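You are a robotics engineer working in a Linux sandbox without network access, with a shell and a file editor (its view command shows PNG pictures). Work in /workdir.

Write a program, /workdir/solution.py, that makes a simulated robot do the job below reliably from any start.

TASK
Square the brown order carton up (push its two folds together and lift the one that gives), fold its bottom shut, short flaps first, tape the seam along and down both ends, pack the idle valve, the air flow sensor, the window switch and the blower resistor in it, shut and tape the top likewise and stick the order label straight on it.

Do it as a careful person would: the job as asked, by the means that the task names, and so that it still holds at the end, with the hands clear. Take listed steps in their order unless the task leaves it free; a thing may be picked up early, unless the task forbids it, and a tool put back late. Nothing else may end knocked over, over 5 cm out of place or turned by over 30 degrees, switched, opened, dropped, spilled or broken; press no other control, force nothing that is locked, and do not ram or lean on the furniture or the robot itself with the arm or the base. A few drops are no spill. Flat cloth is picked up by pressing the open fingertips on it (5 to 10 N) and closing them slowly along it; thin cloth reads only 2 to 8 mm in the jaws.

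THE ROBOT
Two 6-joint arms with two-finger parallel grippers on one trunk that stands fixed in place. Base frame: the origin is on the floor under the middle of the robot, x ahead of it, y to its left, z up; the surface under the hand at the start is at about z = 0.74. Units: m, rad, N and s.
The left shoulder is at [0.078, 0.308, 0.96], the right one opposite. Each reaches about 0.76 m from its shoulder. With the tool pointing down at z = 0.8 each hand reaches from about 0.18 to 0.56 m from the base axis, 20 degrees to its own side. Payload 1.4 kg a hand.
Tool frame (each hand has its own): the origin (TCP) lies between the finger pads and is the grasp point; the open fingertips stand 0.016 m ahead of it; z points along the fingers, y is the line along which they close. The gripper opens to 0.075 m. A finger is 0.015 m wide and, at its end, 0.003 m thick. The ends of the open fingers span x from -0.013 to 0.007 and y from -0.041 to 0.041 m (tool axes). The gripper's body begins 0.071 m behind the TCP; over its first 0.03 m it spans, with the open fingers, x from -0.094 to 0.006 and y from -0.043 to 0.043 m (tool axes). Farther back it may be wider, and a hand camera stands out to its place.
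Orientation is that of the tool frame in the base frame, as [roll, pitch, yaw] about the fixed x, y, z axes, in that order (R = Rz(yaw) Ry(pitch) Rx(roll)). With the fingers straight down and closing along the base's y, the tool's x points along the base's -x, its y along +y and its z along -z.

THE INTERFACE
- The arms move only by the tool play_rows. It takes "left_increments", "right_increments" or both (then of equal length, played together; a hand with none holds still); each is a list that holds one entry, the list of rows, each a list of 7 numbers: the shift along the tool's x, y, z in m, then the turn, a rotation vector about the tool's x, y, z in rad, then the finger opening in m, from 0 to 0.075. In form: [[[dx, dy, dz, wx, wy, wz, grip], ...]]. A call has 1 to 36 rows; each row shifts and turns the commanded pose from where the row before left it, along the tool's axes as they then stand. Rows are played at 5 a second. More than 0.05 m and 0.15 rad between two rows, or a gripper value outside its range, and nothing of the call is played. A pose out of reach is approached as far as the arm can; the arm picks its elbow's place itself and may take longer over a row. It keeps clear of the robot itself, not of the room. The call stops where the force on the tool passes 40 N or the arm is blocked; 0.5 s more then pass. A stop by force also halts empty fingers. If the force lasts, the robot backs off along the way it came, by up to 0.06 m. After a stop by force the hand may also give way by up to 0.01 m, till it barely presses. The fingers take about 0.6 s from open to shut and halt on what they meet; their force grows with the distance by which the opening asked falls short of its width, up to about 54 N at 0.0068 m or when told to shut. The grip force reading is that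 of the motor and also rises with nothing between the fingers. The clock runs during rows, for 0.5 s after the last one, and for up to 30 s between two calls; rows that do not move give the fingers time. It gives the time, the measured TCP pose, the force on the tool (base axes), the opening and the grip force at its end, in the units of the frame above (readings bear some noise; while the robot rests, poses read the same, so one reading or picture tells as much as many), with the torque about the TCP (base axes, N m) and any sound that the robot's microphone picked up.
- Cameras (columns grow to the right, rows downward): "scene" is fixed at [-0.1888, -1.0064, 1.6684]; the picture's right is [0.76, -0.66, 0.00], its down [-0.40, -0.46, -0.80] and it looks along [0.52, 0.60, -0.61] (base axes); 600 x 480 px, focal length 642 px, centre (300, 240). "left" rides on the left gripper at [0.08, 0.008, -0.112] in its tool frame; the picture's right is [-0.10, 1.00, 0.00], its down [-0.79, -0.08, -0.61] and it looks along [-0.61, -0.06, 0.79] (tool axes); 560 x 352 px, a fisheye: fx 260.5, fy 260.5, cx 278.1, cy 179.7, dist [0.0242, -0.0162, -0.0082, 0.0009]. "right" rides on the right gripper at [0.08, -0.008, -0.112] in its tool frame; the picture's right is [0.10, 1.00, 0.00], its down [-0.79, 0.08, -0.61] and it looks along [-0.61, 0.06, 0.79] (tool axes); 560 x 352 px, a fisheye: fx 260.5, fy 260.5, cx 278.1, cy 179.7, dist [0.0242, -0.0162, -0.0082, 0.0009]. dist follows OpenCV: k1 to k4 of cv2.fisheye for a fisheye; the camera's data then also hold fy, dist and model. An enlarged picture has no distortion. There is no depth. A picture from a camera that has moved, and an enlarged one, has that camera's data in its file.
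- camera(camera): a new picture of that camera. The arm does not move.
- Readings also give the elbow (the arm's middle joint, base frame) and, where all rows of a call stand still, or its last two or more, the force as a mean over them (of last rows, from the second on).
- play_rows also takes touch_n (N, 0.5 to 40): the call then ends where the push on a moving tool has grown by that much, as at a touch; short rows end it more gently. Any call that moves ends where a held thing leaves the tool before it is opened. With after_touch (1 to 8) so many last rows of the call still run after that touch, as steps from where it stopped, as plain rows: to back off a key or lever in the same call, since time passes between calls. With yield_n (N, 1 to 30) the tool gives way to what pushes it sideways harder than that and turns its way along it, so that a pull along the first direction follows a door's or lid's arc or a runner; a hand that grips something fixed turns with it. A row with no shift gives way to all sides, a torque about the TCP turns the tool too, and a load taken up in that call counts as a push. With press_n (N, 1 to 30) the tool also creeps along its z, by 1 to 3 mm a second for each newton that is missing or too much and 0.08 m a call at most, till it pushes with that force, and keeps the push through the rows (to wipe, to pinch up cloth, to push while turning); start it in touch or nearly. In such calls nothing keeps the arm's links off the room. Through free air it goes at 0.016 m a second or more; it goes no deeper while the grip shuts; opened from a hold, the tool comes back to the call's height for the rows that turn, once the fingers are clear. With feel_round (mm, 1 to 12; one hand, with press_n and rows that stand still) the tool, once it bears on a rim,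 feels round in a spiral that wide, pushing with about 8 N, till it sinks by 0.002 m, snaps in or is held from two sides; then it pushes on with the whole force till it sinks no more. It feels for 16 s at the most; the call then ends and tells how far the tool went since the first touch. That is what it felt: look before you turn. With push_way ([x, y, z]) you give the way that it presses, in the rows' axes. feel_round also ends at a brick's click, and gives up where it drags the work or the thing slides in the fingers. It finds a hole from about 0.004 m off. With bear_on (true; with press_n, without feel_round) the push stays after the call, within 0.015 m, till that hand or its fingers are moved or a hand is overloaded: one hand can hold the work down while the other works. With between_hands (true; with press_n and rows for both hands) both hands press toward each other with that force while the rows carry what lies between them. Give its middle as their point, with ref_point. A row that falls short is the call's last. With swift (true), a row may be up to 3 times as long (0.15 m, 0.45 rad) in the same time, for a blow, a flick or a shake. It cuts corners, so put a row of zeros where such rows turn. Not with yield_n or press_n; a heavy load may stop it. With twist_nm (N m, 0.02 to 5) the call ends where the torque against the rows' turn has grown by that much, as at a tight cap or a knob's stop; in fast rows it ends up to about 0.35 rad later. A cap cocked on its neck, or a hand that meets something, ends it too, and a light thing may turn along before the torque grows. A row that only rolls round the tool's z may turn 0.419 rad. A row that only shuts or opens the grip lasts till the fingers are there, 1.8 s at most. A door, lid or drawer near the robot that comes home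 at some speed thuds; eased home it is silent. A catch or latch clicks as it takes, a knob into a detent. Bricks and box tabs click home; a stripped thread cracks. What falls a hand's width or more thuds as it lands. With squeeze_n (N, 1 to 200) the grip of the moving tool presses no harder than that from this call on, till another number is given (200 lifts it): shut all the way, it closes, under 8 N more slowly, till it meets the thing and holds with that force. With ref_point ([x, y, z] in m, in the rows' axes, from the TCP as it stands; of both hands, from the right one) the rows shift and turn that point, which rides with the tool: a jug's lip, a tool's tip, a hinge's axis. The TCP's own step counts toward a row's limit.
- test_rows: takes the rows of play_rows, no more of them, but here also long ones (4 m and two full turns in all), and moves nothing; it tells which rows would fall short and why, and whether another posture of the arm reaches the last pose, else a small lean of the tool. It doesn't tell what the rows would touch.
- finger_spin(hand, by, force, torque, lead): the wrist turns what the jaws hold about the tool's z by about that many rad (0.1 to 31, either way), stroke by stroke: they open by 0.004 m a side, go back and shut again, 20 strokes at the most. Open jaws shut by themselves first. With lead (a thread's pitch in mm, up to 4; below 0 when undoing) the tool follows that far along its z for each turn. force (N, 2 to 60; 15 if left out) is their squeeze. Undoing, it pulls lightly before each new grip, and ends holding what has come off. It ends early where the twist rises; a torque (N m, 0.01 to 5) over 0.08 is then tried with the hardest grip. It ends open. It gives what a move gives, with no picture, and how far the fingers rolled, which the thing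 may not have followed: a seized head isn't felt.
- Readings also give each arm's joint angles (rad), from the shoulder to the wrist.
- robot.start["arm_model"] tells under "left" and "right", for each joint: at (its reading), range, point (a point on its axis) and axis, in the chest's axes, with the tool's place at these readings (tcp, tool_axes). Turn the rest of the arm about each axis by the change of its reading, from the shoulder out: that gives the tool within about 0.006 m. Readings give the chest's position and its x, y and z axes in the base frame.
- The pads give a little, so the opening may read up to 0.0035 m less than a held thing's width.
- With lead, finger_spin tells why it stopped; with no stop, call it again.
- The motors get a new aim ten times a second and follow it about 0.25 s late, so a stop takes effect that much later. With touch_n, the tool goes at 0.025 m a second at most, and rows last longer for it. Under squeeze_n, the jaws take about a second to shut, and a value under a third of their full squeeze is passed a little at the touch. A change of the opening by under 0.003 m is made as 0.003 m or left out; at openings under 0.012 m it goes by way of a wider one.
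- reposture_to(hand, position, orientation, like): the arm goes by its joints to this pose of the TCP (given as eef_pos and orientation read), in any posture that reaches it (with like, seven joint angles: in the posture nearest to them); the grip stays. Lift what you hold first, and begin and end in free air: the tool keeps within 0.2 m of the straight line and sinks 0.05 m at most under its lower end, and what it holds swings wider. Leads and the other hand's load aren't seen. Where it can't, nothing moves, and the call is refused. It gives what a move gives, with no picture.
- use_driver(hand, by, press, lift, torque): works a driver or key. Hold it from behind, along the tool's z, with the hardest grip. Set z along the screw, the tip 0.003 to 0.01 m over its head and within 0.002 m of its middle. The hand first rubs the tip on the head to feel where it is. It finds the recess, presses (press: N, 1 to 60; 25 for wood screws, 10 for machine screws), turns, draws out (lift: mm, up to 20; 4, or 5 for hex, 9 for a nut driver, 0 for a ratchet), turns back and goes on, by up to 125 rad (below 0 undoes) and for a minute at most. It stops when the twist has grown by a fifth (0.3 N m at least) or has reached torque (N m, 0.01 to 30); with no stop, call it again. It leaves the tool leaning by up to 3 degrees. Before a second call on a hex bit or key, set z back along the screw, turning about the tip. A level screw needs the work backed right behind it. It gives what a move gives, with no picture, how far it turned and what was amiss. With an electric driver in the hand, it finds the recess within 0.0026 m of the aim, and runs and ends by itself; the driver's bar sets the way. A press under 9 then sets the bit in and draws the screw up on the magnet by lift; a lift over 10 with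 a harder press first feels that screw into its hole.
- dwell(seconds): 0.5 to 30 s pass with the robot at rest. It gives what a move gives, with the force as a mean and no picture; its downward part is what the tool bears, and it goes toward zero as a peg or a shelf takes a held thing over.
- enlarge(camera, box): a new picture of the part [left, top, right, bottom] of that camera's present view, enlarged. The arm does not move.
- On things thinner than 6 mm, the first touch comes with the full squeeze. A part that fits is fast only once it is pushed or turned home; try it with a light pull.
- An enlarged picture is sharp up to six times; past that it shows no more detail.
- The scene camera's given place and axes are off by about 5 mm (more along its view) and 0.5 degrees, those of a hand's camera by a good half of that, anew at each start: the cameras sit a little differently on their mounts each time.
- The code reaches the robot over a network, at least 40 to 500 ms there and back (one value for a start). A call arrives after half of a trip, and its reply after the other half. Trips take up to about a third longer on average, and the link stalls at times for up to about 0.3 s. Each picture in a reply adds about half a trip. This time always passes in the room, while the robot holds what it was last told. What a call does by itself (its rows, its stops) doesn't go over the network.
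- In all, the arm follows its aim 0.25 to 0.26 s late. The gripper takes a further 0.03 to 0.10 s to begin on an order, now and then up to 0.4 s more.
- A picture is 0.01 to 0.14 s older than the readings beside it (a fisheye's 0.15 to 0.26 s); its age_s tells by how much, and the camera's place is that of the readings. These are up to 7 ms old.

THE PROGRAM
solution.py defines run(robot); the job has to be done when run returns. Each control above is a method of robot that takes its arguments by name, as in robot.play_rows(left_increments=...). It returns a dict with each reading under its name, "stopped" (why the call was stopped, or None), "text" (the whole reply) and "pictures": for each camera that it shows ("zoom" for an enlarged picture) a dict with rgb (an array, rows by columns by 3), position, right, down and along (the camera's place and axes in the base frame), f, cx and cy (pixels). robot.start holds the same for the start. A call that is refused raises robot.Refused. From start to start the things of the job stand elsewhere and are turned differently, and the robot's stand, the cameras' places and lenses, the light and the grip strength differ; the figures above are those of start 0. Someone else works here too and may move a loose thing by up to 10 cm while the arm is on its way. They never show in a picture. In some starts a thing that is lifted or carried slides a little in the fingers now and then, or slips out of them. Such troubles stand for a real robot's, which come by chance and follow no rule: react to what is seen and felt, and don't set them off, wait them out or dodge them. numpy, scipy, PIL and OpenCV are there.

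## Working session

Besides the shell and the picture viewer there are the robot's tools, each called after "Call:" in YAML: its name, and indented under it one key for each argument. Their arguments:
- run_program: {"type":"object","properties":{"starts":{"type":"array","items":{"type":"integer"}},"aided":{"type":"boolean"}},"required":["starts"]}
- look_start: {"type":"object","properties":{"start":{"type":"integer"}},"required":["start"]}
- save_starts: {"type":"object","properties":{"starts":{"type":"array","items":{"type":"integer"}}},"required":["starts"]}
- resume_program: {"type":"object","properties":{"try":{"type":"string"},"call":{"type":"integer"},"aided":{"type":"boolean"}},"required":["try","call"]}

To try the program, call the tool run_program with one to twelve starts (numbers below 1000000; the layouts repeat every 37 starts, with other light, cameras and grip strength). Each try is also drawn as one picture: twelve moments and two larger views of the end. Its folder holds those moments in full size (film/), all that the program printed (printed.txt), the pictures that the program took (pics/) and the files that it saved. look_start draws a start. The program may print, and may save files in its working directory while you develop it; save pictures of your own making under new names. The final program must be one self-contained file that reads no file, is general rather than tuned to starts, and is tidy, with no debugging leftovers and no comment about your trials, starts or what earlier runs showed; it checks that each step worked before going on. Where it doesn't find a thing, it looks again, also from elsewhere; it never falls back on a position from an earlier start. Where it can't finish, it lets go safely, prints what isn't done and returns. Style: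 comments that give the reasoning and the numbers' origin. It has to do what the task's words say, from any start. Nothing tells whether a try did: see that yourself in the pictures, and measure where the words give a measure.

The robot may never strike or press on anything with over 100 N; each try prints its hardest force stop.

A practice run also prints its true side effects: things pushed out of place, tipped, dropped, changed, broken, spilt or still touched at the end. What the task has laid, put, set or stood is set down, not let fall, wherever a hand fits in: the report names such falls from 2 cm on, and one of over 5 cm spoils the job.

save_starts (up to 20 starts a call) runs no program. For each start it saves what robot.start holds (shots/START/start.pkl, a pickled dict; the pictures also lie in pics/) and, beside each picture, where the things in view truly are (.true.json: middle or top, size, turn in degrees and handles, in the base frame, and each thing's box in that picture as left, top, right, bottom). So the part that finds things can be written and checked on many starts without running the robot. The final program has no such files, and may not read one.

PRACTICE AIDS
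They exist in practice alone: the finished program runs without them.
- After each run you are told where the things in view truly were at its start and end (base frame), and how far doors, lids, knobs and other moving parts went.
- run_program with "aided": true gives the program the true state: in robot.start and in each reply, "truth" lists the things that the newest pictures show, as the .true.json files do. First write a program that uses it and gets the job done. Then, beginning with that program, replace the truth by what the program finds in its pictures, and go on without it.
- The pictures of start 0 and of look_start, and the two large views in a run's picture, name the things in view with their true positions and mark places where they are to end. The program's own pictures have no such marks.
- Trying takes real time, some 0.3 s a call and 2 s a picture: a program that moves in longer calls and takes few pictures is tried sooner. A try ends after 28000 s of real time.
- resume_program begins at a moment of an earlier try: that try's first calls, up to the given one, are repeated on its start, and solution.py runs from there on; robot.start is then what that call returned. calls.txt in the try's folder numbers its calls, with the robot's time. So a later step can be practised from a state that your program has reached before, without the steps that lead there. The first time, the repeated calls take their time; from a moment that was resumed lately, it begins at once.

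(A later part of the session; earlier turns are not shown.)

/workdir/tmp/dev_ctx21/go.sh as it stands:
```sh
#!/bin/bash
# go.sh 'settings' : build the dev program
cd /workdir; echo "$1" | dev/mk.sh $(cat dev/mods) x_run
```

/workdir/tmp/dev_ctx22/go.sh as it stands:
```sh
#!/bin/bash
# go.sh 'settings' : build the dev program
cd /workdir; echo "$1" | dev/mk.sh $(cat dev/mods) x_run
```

Call:
run_program:
  starts: [187,1020,1035,182,1006,1008]
  aided: true

```text
start 187: the program ran to its end; ended at 317 s after 144 calls; force stops 0; side effects: none; picture: runs/123_start187/film.png
truly, at the start (base frame, m): brown order carton middle [0.357, -0.234, 0.738], turned -85.0 degrees; idle valve middle [0.457, -0.018, 0.754], turned 14.0 degrees; brown order carton inside top [0.313, -0.238, 0.824], turned -85.0 degrees; air flow sensor middle [0.325, 0.133, 0.749], turned 167.0 degrees; window switch middle [0.36, 0.055, 0.751], turned -8.0 degrees; blower resistor middle [0.426, 0.206, 0.751], turned 163.0 degrees; order label middle [0.56, 0.063, 0.811], turned -86.0 degrees; brown order carton left bottom flap middle [0.265, -0.207, 0.745], turned to 0.0 degrees (shut 90.0, open 0.0); brown order carton left wall middle [0.354, -0.199, 0.745], turned to 2.0 degrees (shut 90.0, open 0.0); brown order carton front bottom flap middle [0.264, -0.242, 0.738], turned to 0.0 degrees (shut 90.0, open 0.0); brown order carton left top flap middle [0.444, -0.192, 0.745], turned to 0.0 degrees (shut 90.0, open 0.0); brown order carton front top flap middle [0.451, -0.226, 0.738], turned to 0.0 degrees (shut 90.0, open 0.0); brown order carton back bottom flap middle [0.278, -0.412, 0.747], turned to 0.0 degrees (shut 90.0, open 0.0); brown order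 carton back wall middle [0.372, -0.404, 0.747], turned to 178.0 degrees (shut 90.0, open 0.0); brown order carton back top flap middle [0.465, -0.396, 0.747], turned to 0.0 degrees (shut 90.0, open 0.0); red tape gun middle [0.353, -0.604, 0.765], turned 15.0 degrees
truly, at the end (base frame, m): brown order carton middle [0.34, -0.326, 0.872], turned -49.0 degrees; idle valve middle [0.457, -0.018, 0.754], turned 14.0 degrees; brown order carton inside top [0.406, -0.269, 0.917], turned -49.0 degrees; air flow sensor middle [0.325, 0.133, 0.749], turned 167.0 degrees; window switch middle [0.36, 0.055, 0.751], turned -8.0 degrees; blower resistor middle [0.426, 0.206, 0.751], turned 163.0 degrees; order label middle [0.56, 0.063, 0.811], turned -86.0 degrees; brown order carton front bottom flap middle [0.34, -0.326, 0.966], turned to -0.9 degrees (shut 90.0, open 0.0); brown order carton right bottom flap middle [0.488, -0.364, 0.962], turned to 0.0 degrees (shut 90.0, open 0.0); brown order carton left bottom flap middle [0.329, -0.18, 0.962], turned to 0.0 degrees (shut 90.0, open 0.0); brown order carton right wall middle [0.488, -0.364, 0.872], turned to 87.3 degrees (shut 90.0, open 0.0); brown order carton back bottom flap middle [0.477, -0.218, 0.966], turned to -0.5 degrees (shut 90.0, open 0.0); brown order carton left wall middle [0.329, -0.18, 0.872], turned to 87.3 degrees (shut 90.0, open 0.0); brown order carton front top flap middle [0.341, -0.325, 0.779], turned to 0.8 degrees (shut 90.0, open 0.0); brown order carton back wall middle [0.476, -0.218, 0.872], turned to 92.7 degrees (shut 90.0, open 0.0); brown order carton right top flap middle [0.488, -0.364, 0.782], turned to -0.0 degrees (shut 90.0, open 0.0)
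truly, parts that move: brown order carton left bottom flap turns from 90 (shut) to 0 (open) degrees: 0 at the start, 0 to 0 on the way, 0 at the end; brown order carton left wall turns from 90 (shut) to 0 (open) degrees: 2 at the start, 2 to 135 on the way, 87.3 at the end; brown order carton front bottom flap turns from 90 (shut) to 0 (open) degrees: 0 at the start, -3.6 to 1.2 on the way, -0.9 at the end; brown order carton left top flap turns from 90 (shut) to 0 (open) degrees: 0 at the start, 0 to 0 on the way, 0 at the end; brown order carton front top flap turns from 90 (shut) to 0 (open) degrees: 0 at the start, 0 to 1.2 on the way, 0.8 at the end; brown order carton back bottom flap turns from 90 (shut) to 0 (open) degrees: 0 at the start, -10.3 to 0 on the way, -0.5 at the end; brown order carton back wall turns from 90 (shut) to 0 (open) degrees: 178 at the start, 45 to 178 on the way, 92.7 at the end; brown order carton back top flap turns from 90 (shut) to 0 (open) degrees: 0 at the start, 0 to 1.1 on the way, 1.1 at the end
DONE 4

start 1020: the program ran to its end; ended at 230 s after 82 calls; force stops 0; side effects: none; picture: runs/123_start1020/film.png
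truly, at the start (base frame, m): brown order carton middle [0.349, -0.233, 0.744], turned -82.0 degrees; idle valve middle [0.349, 0.17, 0.76], turned -19.0 degrees; brown order carton inside top [0.304, -0.239, 0.831], turned -82.0 degrees; air flow sensor middle [0.427, -0.008, 0.755], turned 25.0 degrees; window switch middle [0.324, -0.001, 0.758], turned 105.0 degrees; blower resistor middle [0.457, 0.177, 0.757], turned 77.0 degrees; order label middle [0.581, 0.056, 0.818], turned -90.0 degrees; brown order carton left bottom flap middle [0.255, -0.211, 0.751], turned to 0.0 degrees (shut 90.0, open 0.0); brown order carton front bottom flap middle [0.256, -0.247, 0.744], turned to 0.0 degrees (shut 90.0, open 0.0); brown order carton left wall middle [0.344, -0.198, 0.751], turned to 2.0 degrees (shut 90.0, open 0.0); brown order carton back bottom flap middle [0.28, -0.415, 0.754], turned to 0.0 degrees (shut 90.0, open 0.0); brown order carton left top flap middle [0.433, -0.185, 0.751], turned to 0.0 degrees (shut 90.0, open 0.0); brown order carton back wall middle [0.373, -0.401, 0.754], turned to 178.0 degrees (shut 90.0, open 0.0); brown order carton front top flap middle [0.441, -0.22, 0.744], turned to 0.0 degrees (shut 90.0, open 0.0); brown order carton back top flap middle [0.466, -0.388, 0.754], turned to 0.0 degrees (shut 90.0, open 0.0); leaflet middle [0.71, -0.271, 0.875], turned -87.0 degrees
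truly, at the end (base frame, m): brown order carton middle [0.331, -0.323, 0.879], turned -51.0 degrees; idle valve middle [0.349, 0.17, 0.76], turned -19.0 degrees; brown order carton inside top [0.398, -0.269, 0.923], turned -51.0 degrees; air flow sensor middle [0.427, -0.008, 0.755], turned 25.0 degrees; window switch middle [0.324, -0.001, 0.758], turned 105.0 degrees; blower resistor middle [0.457, 0.177, 0.757], turned 77.0 degrees; order label middle [0.581, 0.056, 0.818], turned -90.0 degrees; brown order carton front bottom flap middle [0.331, -0.322, 0.973], turned to 1.0 degrees (shut 90.0, open 0.0); brown order carton right bottom flap middle [0.479, -0.371, 0.969], turned to 0.0 degrees (shut 90.0, open 0.0); brown order carton left bottom flap middle [0.327, -0.18, 0.969], turned to -0.0 degrees (shut 90.0, open 0.0); brown order carton right wall middle [0.479, -0.37, 0.879], turned to 84.7 degrees (shut 90.0, open 0.0); brown order carton back bottom flap middle [0.478, -0.225, 0.973], turned to -4.7 degrees (shut 90.0, open 0.0); brown order carton front top flap middle [0.331, -0.322, 0.785], turned to 1.1 degrees (shut 90.0, open 0.0); brown order carton left wall middle [0.327, -0.18, 0.879], turned to 84.7 degrees (shut 90.0, open 0.0); brown order carton back wall middle [0.476, -0.227, 0.879], turned to 95.3 degrees (shut 90.0, open 0.0); brown order carton right top flap middle [0.479, -0.371, 0.789], turned to 0.0 degrees (shut 90.0, open 0.0)
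truly, parts that move: brown order carton left bottom flap turns from 90 (shut) to 0 (open) degrees: 0 at the start, 0 to 0 on the way, -0 at the end; brown order carton front bottom flap turns from 90 (shut) to 0 (open) degrees: 0 at the start, 0 to 1.2 on the way, 1 at the end; brown order carton left wall turns from 90 (shut) to 0 (open) degrees: 2 at the start, 2 to 135 on the way, 84.7 at the end; brown order carton back bottom flap turns from 90 (shut) to 0 (open) degrees: 0 at the start, -19.5 to 1.5 on the way, -4.7 at the end; brown order carton left top flap turns from 90 (shut) to 0 (open) degrees: 0 at the start, 0 to 0 on the way, -0 at the end; brown order carton back wall turns from 90 (shut) to 0 (open) degrees: 178 at the start, 45 to 178 on the way, 95.3 at the end; brown order carton front top flap turns from 90 (shut) to 0 (open) degrees: 0 at the start, 0 to 4.9 on the way, 1.1 at the end; brown order carton back top flap turns from 90 (shut) to 0 (open) degrees: 0 at the start, 0 to 0.1 on the way, 0.1 at the end
DONE 4

start 1035: the program ran to its end; ended at 370 s after 161 calls; force stops 0; side effects: none; picture: runs/123_start1035/film.png
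truly, at the start (base frame, m): brown order carton middle [0.341, -0.238, 0.751], turned -59.0 degrees; idle valve middle [0.395, 0.064, 0.767], turned 153.0 degrees; brown order carton inside top [0.303, -0.261, 0.838], turned -59.0 degrees; air flow sensor middle [0.277, 0.03, 0.762], turned 16.0 degrees; window switch middle [0.394, -0.031, 0.765], turned -163.0 degrees; blower resistor middle [0.444, 0.166, 0.764], turned 11.0 degrees; order label middle [0.628, -0.067, 0.825], turned -54.0 degrees; brown order carton back wall middle [0.429, -0.384, 0.761], turned to 178.0 degrees (shut 90.0, open 0.0); brown order carton left wall middle [0.323, -0.208, 0.758], turned to 2.0 degrees (shut 90.0, open 0.0); brown order carton front bottom flap middle [0.261, -0.286, 0.751], turned to 0.0 degrees (shut 90.0, open 0.0); brown order carton back bottom flap middle [0.348, -0.432, 0.761], turned to 0.0 degrees (shut 90.0, open 0.0); brown order carton left bottom flap middle [0.246, -0.254, 0.758], turned to 0.0 degrees (shut 90.0, open 0.0); brown order carton front top flap middle [0.422, -0.19, 0.751], turned to 0.0 degrees (shut 90.0, open 0.0); brown order carton left top flap middle [0.4, -0.162, 0.758], turned to 0.0 degrees (shut 90.0, open 0.0); brown order carton back top flap middle [0.509, -0.335, 0.761], turned to 0.0 degrees (shut 90.0, open 0.0); brown order carton right bottom flap middle [0.369, -0.46, 0.754], turned to -0.0 degrees (shut 90.0, open 0.0)
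truly, at the end (base frame, m): brown order carton middle [0.348, -0.329, 0.886], turned -51.0 degrees; idle valve middle [0.395, 0.064, 0.767], turned 153.0 degrees; air flow sensor middle [0.277, 0.03, 0.762], turned 16.0 degrees; window switch middle [0.394, -0.031, 0.765], turned -163.0 degrees; blower resistor middle [0.444, 0.166, 0.764], turned 11.0 degrees; order label middle [0.628, -0.067, 0.825], turned -54.0 degrees; brown order carton front bottom flap middle [0.348, -0.329, 0.98], turned to 0.3 degrees (shut 90.0, open 0.0); brown order carton right bottom flap middle [0.497, -0.373, 0.976], turned to -0.1 degrees (shut 90.0, open 0.0); brown order carton left bottom flap middle [0.343, -0.186, 0.976], turned to 1.3 degrees (shut 90.0, open 0.0); brown order carton right wall middle [0.497, -0.373, 0.886], turned to 85.3 degrees (shut 90.0, open 0.0); brown order carton back bottom flap middle [0.495, -0.225, 0.979], turned to -8.0 degrees (shut 90.0, open 0.0); brown order carton left wall middle [0.342, -0.185, 0.886], turned to 85.3 degrees (shut 90.0, open 0.0); brown order carton front top flap middle [0.349, -0.328, 0.792], turned to 1.0 degrees (shut 90.0, open 0.0); brown order carton back wall middle [0.491, -0.229, 0.886], turned to 94.7 degrees (shut 90.0, open 0.0); brown order carton right top flap middle [0.497, -0.373, 0.796], turned to 0.0 degrees (shut 90.0, open 0.0); brown order carton left top flap middle [0.342, -0.185, 0.796], turned to 0.0 degrees (shut 90.0, open 0.0)
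truly, parts that move: brown order carton back wall turns from 90 (shut) to 0 (open) degrees: 178 at the start, 45.8 to 178 on the way, 94.7 at the end; brown order carton left wall turns from 90 (shut) to 0 (open) degrees: 2 at the start, 2 to 134.2 on the way, 85.3 at the end; brown order carton front bottom flap turns from 90 (shut) to 0 (open) degrees: 0 at the start, -3.7 to 0.3 on the way, 0.3 at the end; brown order carton back bottom flap turns from 90 (shut) to 0 (open) degrees: 0 at the start, -27.8 to 1.5 on the way, -8 at the end; brown order carton left bottom flap turns from 90 (shut) to 0 (open) degrees: 0 at the start, 0 to 7.3 on the way, 1.3 at the end; brown order carton front top flap turns from 90 (shut) to 0 (open) degrees: 0 at the start, 0 to 1.4 on the way, 1 at the end; brown order carton left top flap turns from 90 (shut) to 0 (open) degrees: 0 at the start, 0 to 0 on the way, 0 at the end; brown order carton back top flap turns from 90 (shut) to 0 (open) degrees: 0 at the start, 0 to 0.4 on the way, 0.4 at the end
DONE 4

start 182: the program ran to its end; ended at 120 s after 57 calls; force stops 0; side effects: wj label is still touched; picture: runs/123_start182/film.png
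truly, at the start (base frame, m): brown order carton middle [0.537, -0.177, 0.751], turned -98.0 degrees; idle valve middle [0.399, 0.016, 0.767], turned 36.0 degrees; brown order carton inside top [0.493, -0.171, 0.838], turned -98.0 degrees; air flow sensor middle [0.507, 0.263, 0.762], turned 56.0 degrees; window switch middle [0.354, -0.161, 0.765], turned 85.0 degrees; blower resistor middle [0.429, 0.11, 0.764], turned -3.0 degrees; order label middle [0.654, 0.08, 0.825], turned -104.0 degrees; brown order carton front bottom flap middle [0.444, -0.164, 0.751], turned to 0.0 degrees (shut 90.0, open 0.0); brown order carton left bottom flap middle [0.453, -0.129, 0.758], turned to 0.0 degrees (shut 90.0, open 0.0); brown order carton back bottom flap middle [0.42, -0.332, 0.761], turned to 0.0 degrees (shut 90.0, open 0.0); brown order carton left wall middle [0.542, -0.142, 0.758], turned to 2.0 degrees (shut 90.0, open 0.0); brown order carton right bottom flap middle [0.419, -0.367, 0.754], turned to -0.0 degrees (shut 90.0, open 0.0); brown order carton back wall middle [0.513, -0.345, 0.761], turned to 178.0 degrees (shut 90.0, open 0.0); brown order carton right wall middle [0.508, -0.38, 0.754], turned to 2.0 degrees (shut 90.0, open 0.0); brown order carton left top flap middle [0.631, -0.155, 0.758], turned to 0.0 degrees (shut 90.0, open 0.0); brown order carton front top flap middle [0.63, -0.19, 0.751], turned to 0.0 degrees (shut 90.0, open 0.0)
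truly, at the end (base frame, m): brown order carton middle [0.537, -0.177, 0.751], turned -98.0 degrees; idle valve middle [0.399, 0.016, 0.767], turned 36.0 degrees; brown order carton inside top [0.493, -0.171, 0.838], turned -98.0 degrees; air flow sensor middle [0.507, 0.263, 0.762], turned 56.0 degrees; window switch middle [0.354, -0.161, 0.765], turned 85.0 degrees; blower resistor middle [0.429, 0.11, 0.764], turned -3.0 degrees; order label middle [0.627, 0.057, 0.93], turned 61.0 degrees; label feeder middle [0.68, 0.074, 0.787], turned -104.0 degrees; brown order carton left wall middle [0.542, -0.142, 0.758], turned to 2.0 degrees (shut 90.0, open 0.0); brown order carton left top flap middle [0.631, -0.155, 0.758], turned to 0.0 degrees (shut 90.0, open 0.0); brown order carton left bottom flap middle [0.453, -0.129, 0.758], turned to 0.0 degrees (shut 90.0, open 0.0); brown order carton front top flap middle [0.63, -0.19, 0.751], turned to 0.0 degrees (shut 90.0, open 0.0); brown order carton front bottom flap middle [0.444, -0.164, 0.751], turned to 0.0 degrees (shut 90.0, open 0.0); brown order carton right bottom flap middle [0.419, -0.367, 0.754], turned to -0.0 degrees (shut 90.0, open 0.0); brown order carton back bottom flap middle [0.42, -0.332, 0.761], turned to 0.0 degrees (shut 90.0, open 0.0)
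truly, parts that move: brown order carton front bottom flap turns from 90 (shut) to 0 (open) degrees: 0 at the start, 0 to 0 on the way, 0 at the end; brown order carton left bottom flap turns from 90 (shut) to 0 (open) degrees: 0 at the start, 0 to 0 on the way, 0 at the end; brown order carton back bottom flap turns from 90 (shut) to 0 (open) degrees: 0 at the start, 0 to 0 on the way, 0 at the end; brown order carton left wall turns from 90 (shut) to 0 (open) degrees: 2 at the start, 2 to 2 on the way, 2 at the end; brown order carton right bottom flap turns from 90 (shut) to 0 (open) degrees: -0 at the start, -0 to -0 on the way, -0 at the end; brown order carton back wall turns from 90 (shut) to 0 (open) degrees: 178 at the start, 178 to 178 on the way, 178 at the end; brown order carton right wall turns from 90 (shut) to 0 (open) degrees: 2 at the start, 2 to 2 on the way, 2 at the end; brown order carton left top flap turns from 90 (shut) to 0 (open) degrees: 0 at the start, 0 to 0 on the way, 0 at the end
on feeder before True
lag [-0.0042 -0.0015 -0.0034]
on feeder after False

start 1006: the program ran to its end; ended at 141 s after 58 calls; force stops 0; side effects: wj label is still touched; picture: runs/123_start1006/film.png
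truly, at the start (base frame, m): brown order carton middle [0.531, -0.285, 0.738], turned -94.0 degrees; idle valve middle [0.547, 0.054, 0.755], turned 69.0 degrees; brown order carton inside top [0.487, -0.282, 0.825], turned -94.0 degrees; air flow sensor middle [0.49, -0.086, 0.75], turned -179.0 degrees; window switch middle [0.432, 0.034, 0.752], turned 156.0 degrees; blower resistor middle [0.586, -0.106, 0.752], turned -73.0 degrees; order label middle [0.75, -0.051, 0.812], turned -101.0 degrees; brown order carton left bottom flap middle [0.444, -0.243, 0.745], turned to 0.0 degrees (shut 90.0, open 0.0); brown order carton front bottom flap middle [0.438, -0.278, 0.738], turned to 0.0 degrees (shut 90.0, open 0.0); brown order carton left wall middle [0.534, -0.25, 0.745], turned to 2.0 degrees (shut 90.0, open 0.0); brown order carton back bottom flap middle [0.425, -0.447, 0.748], turned to 0.0 degrees (shut 90.0, open 0.0); brown order carton right bottom flap middle [0.427, -0.483, 0.741], turned to -0.0 degrees (shut 90.0, open 0.0); brown order carton back wall middle [0.519, -0.454, 0.748], turned to 178.0 degrees (shut 90.0, open 0.0); brown order carton left top flap middle [0.624, -0.256, 0.745], turned to 0.0 degrees (shut 90.0, open 0.0); brown order carton front top flap middle [0.625, -0.292, 0.738], turned to 0.0 degrees (shut 90.0, open 0.0); brown order carton right wall middle [0.516, -0.49, 0.741], turned to 2.0 degrees (shut 90.0, open 0.0)
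truly, at the end (base frame, m): brown order carton middle [0.531, -0.285, 0.738], turned -94.0 degrees; idle valve middle [0.547, 0.054, 0.755], turned 69.0 degrees; brown order carton inside top [0.487, -0.282, 0.825], turned -94.0 degrees; air flow sensor middle [0.49, -0.086, 0.75], turned -179.0 degrees; window switch middle [0.432, 0.034, 0.752], turned 156.0 degrees; blower resistor middle [0.586, -0.106, 0.752], turned -73.0 degrees; order label middle [0.338, 0.274, 1.083], turned 175.0 degrees; label feeder middle [0.776, -0.056, 0.774], turned -101.0 degrees; brown order carton left top flap middle [0.624, -0.256, 0.745], turned to 0.0 degrees (shut 90.0, open 0.0); brown order carton front top flap middle [0.625, -0.292, 0.738], turned to 0.0 degrees (shut 90.0, open 0.0); brown order carton left wall middle [0.534, -0.25, 0.745], turned to 2.0 degrees (shut 90.0, open 0.0); brown order carton left bottom flap middle [0.444, -0.243, 0.745], turned to 0.0 degrees (shut 90.0, open 0.0)
truly, parts that move: brown order carton left bottom flap turns from 90 (shut) to 0 (open) degrees: 0 at the start, 0 to 0 on the way, 0 at the end; brown order carton front bottom flap turns from 90 (shut) to 0 (open) degrees: 0 at the start, 0 to 0 on the way, 0 at the end; brown order carton left wall turns from 90 (shut) to 0 (open) degrees: 2 at the start, 2 to 2 on the way, 2 at the end; brown order carton back bottom flap turns from 90 (shut) to 0 (open) degrees: 0 at the start, 0 to 0 on the way, 0 at the end; brown order carton right bottom flap turns from 90 (shut) to 0 (open) degrees: -0 at the start, -0 to -0 on the way, -0 at the end; brown order carton back wall turns from 90 (shut) to 0 (open) degrees: 178 at the start, 178 to 178 on the way, 178 at the end; brown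 order carton left top flap turns from 90 (shut) to 0 (open) degrees: 0 at the start, 0 to 0 on the way, 0 at the end; brown order carton front top flap turns from 90 (shut) to 0 (open) degrees: 0 at the start, 0 to 0 on the way, 0 at the end
on feeder before True
lag [-0.0003 -0.0004 -0.0043]
on feeder after False

start 1008: the program ran to its end; ended at 131 s after 55 calls; force stops 0; side effects: wj label is still touched; picture: runs/123_start1008/film.png
truly, at the start (base frame, m): idle valve middle [0.454, 0.135, 0.765], turned -101.0 degrees; brown order carton inside top [0.495, -0.045, 0.836], turned -119.0 degrees; air flow sensor middle [0.344, 0.07, 0.76], turned -163.0 degrees; window switch middle [0.444, 0.298, 0.763], turned -78.0 degrees; blower resistor middle [0.337, 0.301, 0.762], turned 7.0 degrees; order label middle [0.582, 0.2, 0.822], turned -95.0 degrees; brown order carton back bottom flap middle [0.37, -0.17, 0.759], turned to 0.0 degrees (shut 90.0, open 0.0); brown order carton right bottom flap middle [0.356, -0.203, 0.752], turned to -0.0 degrees (shut 90.0, open 0.0); brown order carton front bottom flap middle [0.452, -0.022, 0.749], turned to 0.0 degrees (shut 90.0, open 0.0); brown order carton back wall middle [0.452, -0.216, 0.759], turned to 178.0 degrees (shut 90.0, open 0.0); brown order carton right wall middle [0.435, -0.247, 0.752], turned to 2.0 degrees (shut 90.0, open 0.0); brown order carton left bottom flap middle [0.472, 0.007, 0.756], turned to 0.0 degrees (shut 90.0, open 0.0); brown order carton left wall middle [0.551, -0.036, 0.756], turned to 2.0 degrees (shut 90.0, open 0.0); label feeder middle [0.608, 0.197, 0.785], turned -95.0 degrees; brown order carton back top flap middle [0.534, -0.261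, 0.759], turned to 0.0 degrees (shut 90.0, open 0.0); brown order carton right top flap middle [0.514, -0.29, 0.752], turned to -0.0 degrees (shut 90.0, open 0.0)
truly, at the end (base frame, m): brown order carton middle [0.534, -0.067, 0.749], turned -119.0 degrees; idle valve middle [0.454, 0.135, 0.765], turned -101.0 degrees; brown order carton inside top [0.495, -0.045, 0.836], turned -119.0 degrees; air flow sensor middle [0.344, 0.07, 0.76], turned -163.0 degrees; window switch middle [0.444, 0.298, 0.763], turned -78.0 degrees; blower resistor middle [0.337, 0.301, 0.762], turned 7.0 degrees; order label middle [0.621, 0.174, 0.913], turned -145.0 degrees; label feeder middle [0.608, 0.197, 0.785], turned -95.0 degrees; brown order carton left bottom flap middle [0.472, 0.007, 0.756], turned to 0.0 degrees (shut 90.0, open 0.0); brown order carton left wall middle [0.551, -0.036, 0.756], turned to 2.0 degrees (shut 90.0, open 0.0); brown order carton front bottom flap middle [0.452, -0.022, 0.749], turned to 0.0 degrees (shut 90.0, open 0.0); brown order carton left top flap middle [0.63, -0.08, 0.756], turned to 0.0 degrees (shut 90.0, open 0.0); brown order carton front top flap middle [0.616, -0.112, 0.749], turned to 0.0 degrees (shut 90.0, open 0.0); leaflet middle [0.82, -0.156, 0.88], turned -96.0 degrees
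truly, parts that move: brown order carton back bottom flap turns from 90 (shut) to 0 (open) degrees: 0 at the start, 0 to 0 on the way, 0 at the end; brown order carton right bottom flap turns from 90 (shut) to 0 (open) degrees: -0 at the start, -0 to -0 on the way, -0 at the end; brown order carton front bottom flap turns from 90 (shut) to 0 (open) degrees: 0 at the start, 0 to 0 on the way, 0 at the end; brown order carton back wall turns from 90 (shut) to 0 (open) degrees: 178 at the start, 178 to 178 on the way, 178 at the end; brown order carton right wall turns from 90 (shut) to 0 (open) degrees: 2 at the start, 2 to 2 on the way, 2 at the end; brown order carton left bottom flap turns from 90 (shut) to 0 (open) degrees: 0 at the start, 0 to 0 on the way, 0 at the end; brown order carton left wall turns from 90 (shut) to 0 (open) degrees: 2 at the start, 2 to 2 on the way, 2 at the end; brown order carton back top flap turns from 90 (shut) to 0 (open) degrees: 0 at the start, 0 to 0 on the way, 0 at the end
on feeder before True
lag [-0.0003 -0.0015 -0.0006]
on feeder after False
```

```bash
cd /workdir; for d in runs/123_*; do echo "== $d"; grep -h "RESYNC\|     now\|>>\|MISSED\| s: \|carry_towards\|work cost" $d/log.txt | grep -v "heard\|picture" | cut -c1-260 | head -14; done; echo; cat runs/*/log.txt | grep ">>" | sed 's/^ *>> \[[0-9]*\] //; s/[-0-9.]\+/N/g' | cut -c1-190 | sed 's/\(N, \)\+/N, /g' | grep -v "^heard" | sort | uniq -c | sort -rn | head -40
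```

```text
== runs/123_start1006
  RESYNC left (np.float64(0.024480391585703913), np.float64(0.03783643751723699))
     now (np.float64(0.013560745767914016), np.float64(0.018503841777583477))
== runs/123_start1008
  RESYNC left (np.float64(0.02566278109974604), np.float64(0.029976315124913704))
     now (np.float64(0.017988655084214246), np.float64(0.06103128665506038))
== runs/123_start1020
  work cost inf
carry_towards left[   3.07 1045.   1000.  ] [(76, 11, 44), (70, -7, -10)]
  work cost 2.3
== runs/123_start1035
  work cost inf
carry_towards left[   1.69 1045.   1000.  ] [(76, 8, 45), (70, -7, -10)]
  work cost 3.1
carry_towards right[   0.06 1000.   1000.  ] [(14, -14, 45), (14, -15, 46)]
  work cost 1.4
== runs/123_start182
   >> [38] left hand out of reach, approached as far as the arm can: row 2 (row 2: the arm can't take that pose from this posture; short by 0.016 m and 0.087 rad)
== runs/123_start187
  129 s: a fingertip has slipped off its fold
MISSED a fingertip has slipped off its fold
  work cost inf
carry_towards left[   1.76 1045.   1000.  ] [(76, 5, 46), (70, -7, -10)]
  work cost 5.2
carry_towards right[   0.04 1000.   1000.  ] [(13, -15, 48), (14, -15, 46)]
  work cost 1.6

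     71 right hand out of reach, approached as far as the arm can: row N (row N: the arm would meet the other arm; short by N m and N rad)
     33 left hand out of reach, approached as far as the arm can: row N (row N: the arm would meet the other arm; short by N m and N rad)
     29 stopped in row N (right hand): the held thing left the tool; the commanded pose is now the measured one
     26 the left forearm leant on something, up to N N
     20 right hand out of reach, approached as far as the arm can: row N (row N: the arm would meet the robot's body; short by N m and N rad)
     12 right hand out of reach, approached as far as the arm can: row N (row N: the arm can't take that pose from this posture; short by N m and N rad)
     12 right hand out of reach, approached as far as the arm can: row N (row N: joint N at its end (N is at the shoulder); short by N m and N rad)
     11 stopped in row N (left hand): the force on the tool passed its limit at N N (the readings are from after the stop); the commanded pose is now the measured one
     10 left hand out of reach, approached as far as the arm can: row N (row N: the arm would meet the robot's body; short by N m and N rad)
      9 the right forearm leant on something, up to N N
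      7 stopped in row N (left hand): the arm was blocked (arm near the other arm); the commanded pose is now the measured one
      6 stopped in row N (right hand): the force on the tool passed its limit at N N (the readings are from after the stop); the commanded pose is now the measured one
      4 stopped in row N (left hand): the held thing left the tool; the commanded pose is now the measured one
      3 the right upper arm leant on something, up to N N
      3 right hand out of reach, approached as far as the arm can: row N (row N: the arm is stretched; short by N m and N rad)
      3 left hand out of reach, approached as far as the arm can: row N (row N: joint N at its end (N is at the shoulder); short by N m and N rad)
      2 left hand out of reach, approached as far as the arm can: row N (row N: the arm is stretched; short by N m and N rad)
      1 the right wrist leant on something, up to N N
      1 stopped in row N (right hand): the force on the tool changed by as much as was asked; the commanded pose now lies on the row's line, as far along as the tool got
      1 stopped in row N (right hand): the arm was blocked (arm near the robot's body); the commanded pose is now the measured one
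      1 stopped in row N (left hand): the arm was blocked (hand on the other arm); the commanded pose is now the measured one
      1 stopped in row N (left hand): the arm was blocked (hand on something outside); the commanded pose is now the measured one
      1 left hand out of reach, approached as far as the arm can: row N (row N: the arm can't take that pose from this posture; short by N m and N rad)
```

```bash
cd /workdir; dev/go.sh 'LAST=13' >/dev/null; cp solution.py tmp/sol_dry.py; timeout 250 python3 tmp/dry_bg.py 12 26 | cut -c1-500; python3 dev/strip.py solution.py; cp solution.py tmp/final_C.py; diff tmp/final_B.py solution.py; (nohup nice -n 19 python3 tmp/dry_bg.py all > tmp/dry13.txt 2>&1 &)
```

```text
12: DRAG2:6, squeezR 3.9, LOW(face r -0.01), SHOVE13, lay_reL 3.2, stowR 2.1, lay_reL 2.1, stowR 4.0, lay_reL 3.0, stowR 3.5, lay_reL 5.9, stowR 2.1, squeezR 3.8 => ok (sim 1318 cpu 62)
26: DRAG2:6, squeezR 3.9, SHOVE13, SHOVE13, stowR 4.2, lay_reL 3.0, stowR 2.3, lay_reL 2.8, lay_reL 2.5, stowR 3.4, squeezR 3.5 => ok (sim 1320 cpu 65)
undefined set()
never used set() set()
2859 lines; longest 120 ; over 140: 0 ; over 120: 0
293a294,305
>     def command_outright(self, arm):
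>         """Make the pose last sent the robot's command, from which the next row counts. Tells whether that worked."""
>         turn = Rotation.from_matrix(arm.sent[:3, :3]).as_euler("xyz")
>         with suppress(self.robot.Refused):
>             if not self.call("reposture_to", hand=arm.side,
>                              position=arm.sent[:3, 3].tolist(), orientation=turn.tolist(),
>                              like=list(self.readings[arm.side + "_joint angles"]))["stopped"]:
>                 return True
>             for stopped in self.arm.values():
>                 stopped.sent = stopped.reading
>         return False
> 
295,305c307,308
<         """Rows count from the robot's command, which it replaces by the measured pose when a call is stopped or
<         ends out of reach. This gives the command outright, or if that is refused, the measured pose."""
<         for _ in range(2):
<             turn = Rotation.from_matrix(arm.sent[:3, :3]).as_euler("xyz")
<             with suppress(self.robot.Refused):
<                 if not self.call("reposture_to", hand=arm.side,
<                                  position=arm.sent[:3, 3].tolist(), orientation=turn.tolist(),
<                                  like=list(self.readings[arm.side + "_joint angles"]))["stopped"]:
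<                     return
<                 for stopped in self.arm.values():
<                     stopped.sent = stopped.reading
---
>         """The robot replaces its command by the measured pose when a call is stopped or ends out of reach."""
>         if not self.command_outright(arm):
306a310
>             self.command_outright(arm)
475,476c479,481
< # The beam that carries both arms, and the mast behind them, as the scene camera shows them.
< TRUNK = [Box(pose(), (-0.1, -0.44, 0.77), (0.17, 0.44, 0.85)), Box(pose(), (-0.1, -0.07, 0), (0.04, 0.07, 1.7))]
---
> # The beam that carries both arms, and the mast behind them, as the scene camera shows them. The robot halts
> # a hand that comes near the beam, and a moving hand sinks by 0.01 and more, so the beam is taken 0.02 higher.
> TRUNK = [Box(pose(), (-0.1, -0.44, 0.77), (0.17, 0.44, 0.87)), Box(pose(), (-0.1, -0.07, 0), (0.04, 0.07, 1.7))]
541a547
>         self.shunned = {side: [] for side in SIDES}  # postures that the arm did not get to: a new try takes another
568a575
>         cost += sum(3 * (length((q - posture) * SWEEP) < 0.06) for posture in self.shunned[side])
661,667c668,683
<         path = self.route(side, np.clip(goal, LOW, HIGH), opening)
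<         openings = np.where(np.arange(len(path) + 1) < len(path) / 2, max(opening, arm.grip), opening)
<         self.play({side: path}, push={side: 0 * Z}, grip={side: openings})
<         if apart(arm.tool, T)[0] > 0.05:
<             arm.slacken()
<             self.command_afresh(arm)
<             raise Missed("the %s arm is blocked on its way" % side)
---
>         try:
>             path = self.route(side, np.clip(goal, LOW, HIGH), opening)
>             openings = np.where(np.arange(len(path) + 1) < len(path) / 2, max(opening, arm.grip), opening)
>             self.play({side: path}, push={side: 0 * Z}, grip={side: openings})
>             # Friction leaves up to 0.015 and 0.04 rad.
>             # More may mean that the robot counts from another pose than was sent.
>             if np.greater(apart(arm.tool, T), (0.022, 0.07)).any():
>                 self.command_outright(arm)
>             if apart(arm.tool, T)[0] > 0.05:
>                 arm.slacken()
>                 self.command_afresh(arm)
>                 raise Missed("the %s arm is blocked on its way" % side)
>         except Missed:
>             if not arm.held:
>                 self.shunned[side].append(goal)
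>             raise
2646a2663
>     label_laid = False
2729a2747
>         self.label_laid = True
2780a2799,2804
>     def label_on_feeder(self):
>         with suppress(Failed):
>             self.look_for_label()
>             return True
>         return False
> 
2782c2806,2810
<         if self.label_hold is None:
---
>         """The jaws cannot feel paper, so after a mishap only a look at the feeder tells
>         whether they have got the label."""
>         if self.label_laid:
>             return
>         if self.label_hold is None or self.label_on_feeder():
2784,2785c2812
<         if self.arm[self.label_hold[0]].grip == 0:
<             self.lay_label(self.carton.frame @ self.label_on_carton, *self.label_hold)
---
>         self.lay_label(self.carton.frame @ self.label_on_carton, *self.label_hold)
```

Call:
run_program:
  starts: [189,190,191,192,193,194,195,196,197,198,199,200]

```text
start 189: the program ran to its end; ended at 1449 s after 576 calls; force stops 0; side effects: none; picture: runs/124_start189/film.png
truly, at the start (base frame, m): brown order carton middle [0.463, -0.358, 0.736], turned -102.0 degrees; idle valve middle [0.684, -0.27, 0.752], turned -60.0 degrees; brown order carton inside top [0.419, -0.349, 0.823], turned -102.0 degrees; air flow sensor middle [0.393, 0.039, 0.747], turned 114.0 degrees; window switch middle [0.492, -0.155, 0.75], turned 173.0 degrees; blower resistor middle [0.541, 0.003, 0.749], turned 75.0 degrees; order label middle [0.66, -0.148, 0.809], turned -102.0 degrees; brown order carton left bottom flap middle [0.382, -0.305, 0.743], turned to 0.0 degrees (shut 90.0, open 0.0); brown order carton front bottom flap middle [0.371, -0.338, 0.736], turned to 0.0 degrees (shut 90.0, open 0.0); brown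 order carton left wall middle [0.47, -0.323, 0.743], turned to 2.0 degrees (shut 90.0, open 0.0); brown order carton back bottom flap middle [0.336, -0.505, 0.746], turned to 0.0 degrees (shut 90.0, open 0.0); brown order carton back wall middle [0.428, -0.524, 0.746], turned to 178.0 degrees (shut 90.0, open 0.0); brown order carton left top flap middle [0.558, -0.342, 0.743], turned to 0.0 degrees (shut 90.0, open 0.0); brown order carton front top flap middle [0.555, -0.377, 0.736], turned to 0.0 degrees (shut 90.0, open 0.0); brown order carton back top flap middle [0.52, -0.543, 0.746], turned to 0.0 degrees (shut 90.0, open 0.0)
truly, at the end (base frame, m): brown order carton middle [0.572, -0.157, 0.864], turned -53.0 degrees; idle valve middle [0.684, -0.27, 0.752], turned -60.0 degrees; brown order carton inside top [0.529, -0.19, 0.783], turned -53.0 degrees; air flow sensor middle [0.393, 0.039, 0.747], turned 114.0 degrees; window switch middle [0.311, -0.507, 0.75], turned 159.0 degrees; blower resistor middle [0.541, 0.003, 0.749], turned 75.0 degrees; order label middle [0.66, -0.148, 0.809], turned -102.0 degrees; brown order carton back top flap middle [0.417, -0.278, 0.862], turned to 0.8 degrees (shut 90.0, open 0.0); brown order carton right top flap middle [0.55, -0.328, 0.9], turned to 0.2 degrees (shut 90.0, open 0.0); brown order carton left top flap middle [0.404, -0.133, 0.9], turned to -0.2 degrees (shut 90.0, open 0.0); brown order carton front top flap middle [0.532, -0.187, 0.943], turned to 6.5 degrees (shut 90.0, open 0.0)
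truly, parts that move: brown order carton left bottom flap turns from 90 (shut) to 0 (open) degrees: 0 at the start, 0 to 118.2 on the way, 89.9 at the end; brown order carton front bottom flap turns from 90 (shut) to 0 (open) degrees: 0 at the start, -4.5 to 90.4 on the way, 90.1 at the end; brown order carton left wall turns from 90 (shut) to 0 (open) degrees: 2 at the start, 2 to 135 on the way, 88.6 at the end; brown order carton back bottom flap turns from 90 (shut) to 0 (open) degrees: 0 at the start, -16.5 to 90.3 on the way, 90.1 at the end; brown order carton back wall turns from 90 (shut) to 0 (open) degrees: 178 at the start, 45 to 178 on the way, 91.4 at the end; brown order carton left top flap turns from 90 (shut) to 0 (open) degrees: 0 at the start, -0.2 to 0 on the way, -0.2 at the end; brown order carton front top flap turns from 90 (shut) to 0 (open) degrees: 0 at the start, -1.3 to 17.5 on the way, 6.5 at the end; brown order carton back top flap turns from 90 (shut) to 0 (open) degrees: 0 at the start, -2.7 to 4.4 on the way, 0.8 at the end
   56 s: done finding the things
  124 s: done making room
  267 s: done squaring the carton up
  362 s: done standing it up
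  542 s: done folding the bottom
  740 s: done taping the bottom
  888 s: done turning it over
  923 s: stopped in row 5 (right hand): the held thing left the tool; the commanded pose is now the measured one
  987 s: the right jaws have not got the thing (gap 0.0000 m)
 1047 s: the right jaws have not got the thing (gap 0.0000 m)
 1105 s: the right jaws have not got the thing (gap 0.0000 m)
 1163 s: the right jaws have not got the thing (gap 0.0000 m)
 1222 s: the right jaws have not got the thing (gap 0.0000 m)
 1282 s: the right jaws have not got the thing (gap 0.0000 m)
 1340 s: the right jaws have not got the thing (gap 0.0000 m)
 1399 s: the right jaws have not got the thing (gap 0.0000 m)
Stopped: the carton cannot be brought within reach. Not done: packing the parts, folding the top, taping the top, putting the tape gun back, laying the label on, pressing the label down.

start 190: the program ran to its end; ended at 1899 s after 833 calls; force stops 0; side effects: none; picture: runs/124_start190/film.png
truly, at the start (base frame, m): brown order carton middle [0.434, -0.283, 0.739], turned -116.0 degrees; idle valve middle [0.32, -0.05, 0.755], turned -5.0 degrees; brown order carton inside top [0.394, -0.264, 0.826], turned -116.0 degrees; air flow sensor middle [0.493, -0.061, 0.75], turned 116.0 degrees; window switch middle [0.566, 0.063, 0.753], turned -129.0 degrees; blower resistor middle [0.466, 0.115, 0.752], turned 19.0 degrees; order label middle [0.669, -0.108, 0.812], turned -68.0 degrees; brown order carton front bottom flap middle [0.35, -0.242, 0.739], turned to 0.0 degrees (shut 90.0, open 0.0); brown order carton left bottom flap middle [0.368, -0.212, 0.746], turned to 0.0 degrees (shut 90.0, open 0.0); brown order carton back bottom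 flap middle [0.275, -0.395, 0.749], turned to 0.0 degrees (shut 90.0, open 0.0); brown order carton left wall middle [0.449, -0.252, 0.746], turned to 2.0 degrees (shut 90.0, open 0.0); brown order carton right bottom flap middle [0.263, -0.428, 0.742], turned to -0.0 degrees (shut 90.0, open 0.0); brown order carton back wall middle [0.36, -0.436, 0.749], turned to 178.0 degrees (shut 90.0, open 0.0); brown order carton right wall middle [0.344, -0.468, 0.742], turned to 2.0 degrees (shut 90.0, open 0.0); brown order carton left top flap middle [0.53, -0.291, 0.746], turned to 0.0 degrees (shut 90.0, open 0.0); brown order carton front top flap middle [0.518, -0.324, 0.739], turned to 0.0 degrees (shut 90.0, open 0.0)
truly, at the end (base frame, m): brown order carton middle [0.448, -0.175, 0.79], turned -16.0 degrees; order label middle [0.442, -0.214, 0.842], turned -106.0 degrees; brown order carton back top flap middle [0.414, -0.301, 0.84], turned to 90.2 degrees (shut 90.0, open 0.0); brown order carton left top flap middle [0.35, -0.236, 0.836], turned to 89.9 degrees (shut 90.0, open 0.0); brown order carton back wall middle [0.402, -0.343, 0.789], turned to 90.9 degrees (shut 90.0, open 0.0); brown order carton front top flap middle [0.436, -0.217, 0.84], turned to 90.2 degrees (shut 90.0, open 0.0); brown order carton left wall middle [0.308, -0.225, 0.789], turned to 89.1 degrees (shut 90.0, open 0.0); brown order carton right top flap middle [0.5, -0.282, 0.836], turned to 89.9 degrees (shut 90.0, open 0.0)
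truly, parts that move: brown order carton front bottom flap turns from 90 (shut) to 0 (open) degrees: 0 at the start, -5.2 to 90.5 on the way, 90 at the end; brown order carton left bottom flap turns from 90 (shut) to 0 (open) degrees: 0 at the start, 0 to 117.9 on the way, 89.7 at the end; brown order carton back bottom flap turns from 90 (shut) to 0 (open) degrees: 0 at the start, -17.8 to 90.3 on the way, 90 at the end; brown order carton left wall turns from 90 (shut) to 0 (open) degrees: 2 at the start, 2 to 135 on the way, 89.1 at the end; brown order carton right bottom flap turns from 90 (shut) to 0 (open) degrees: -0 at the start, -1.1 to 159 on the way, 89.7 at the end; brown order carton back wall turns from 90 (shut) to 0 (open) degrees: 178 at the start, 45 to 178 on the way, 90.9 at the end; brown order carton right wall turns from 90 (shut) to 0 (open) degrees: 2 at the start, 2 to 135 on the way, 89.1 at the end; brown order carton left top flap turns from 90 (shut) to 0 (open) degrees: 0 at the start, -0.8 to 116.5 on the way, 89.9 at the end
   46 s: done finding the things
   46 s: done making room
  191 s: done squaring the carton up
  235 s: done standing it up
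  416 s: done folding the bottom
  631 s: done taping the bottom
  749 s: done turning it over
  846 s: a part has been moved
 1294 s: done packing the parts
 1487 s: done folding the top
 1644 s: done taping the top
 1718 s: done putting the tape gun back
 1816 s: done laying the label on
 1888 s: done pressing the label down

start 191: the program ran to its end; ended at 3585 s after 1421 calls; force stops 0; side effects: none; picture: runs/124_start191/film.png
truly, at the start (base frame, m): brown order carton middle [0.443, -0.277, 0.743], turned -103.0 degrees; idle valve middle [0.449, 0.055, 0.759], turned 87.0 degrees; brown order carton inside top [0.4, -0.267, 0.829], turned -103.0 degrees; air flow sensor middle [0.316, -0.053, 0.754], turned 9.0 degrees; window switch middle [0.369, 0.13, 0.756], turned 67.0 degrees; blower resistor middle [0.35, 0.021, 0.756], turned 171.0 degrees; order label middle [0.566, -0.017, 0.816], turned -127.0 degrees; brown order carton front bottom flap middle [0.352, -0.256, 0.743], turned to 0.0 degrees (shut 90.0, open 0.0); brown order carton left bottom flap middle [0.363, -0.222, 0.75], turned to 0.0 degrees (shut 90.0, open 0.0); brown order carton back bottom flap middle [0.314, -0.421, 0.753], turned to 0.0 degrees (shut 90.0, open 0.0); brown order carton left wall middle [0.451, -0.242, 0.75], turned to 2.0 degrees (shut 90.0, open 0.0); brown order carton back wall middle [0.405, -0.442, 0.753], turned to 178.0 degrees (shut 90.0, open 0.0); brown order carton left top flap middle [0.538, -0.262, 0.75], turned to 0.0 degrees (shut 90.0, open 0.0); brown order carton front top flap middle [0.534, -0.298, 0.743], turned to 0.0 degrees (shut 90.0, open 0.0); brown order carton back top flap middle [0.497, -0.463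, 0.753], turned to 0.0 degrees (shut 90.0, open 0.0); label feeder middle [0.586, -0.032, 0.778], turned -127.0 degrees
truly, at the end (base frame, m): brown order carton middle [0.516, -0.178, 0.793], turned -61.0 degrees; order label middle [0.481, -0.203, 0.846], turned -149.0 degrees; brown order carton back top flap middle [0.404, -0.244, 0.844], turned to 89.9 degrees (shut 90.0, open 0.0); brown order carton right top flap middle [0.479, -0.291, 0.84], turned to 90.9 degrees (shut 90.0, open 0.0); brown order carton back wall middle [0.366, -0.265, 0.793], turned to 91.1 degrees (shut 90.0, open 0.0); brown order carton right wall middle [0.5, -0.328, 0.793], turned to 88.9 degrees (shut 90.0, open 0.0); red tape gun middle [0.356, -0.687, 0.77], turned 2.0 degrees; brown order carton front top flap middle [0.479, -0.199, 0.844], turned to 90.2 degrees (shut 90.0, open 0.0)
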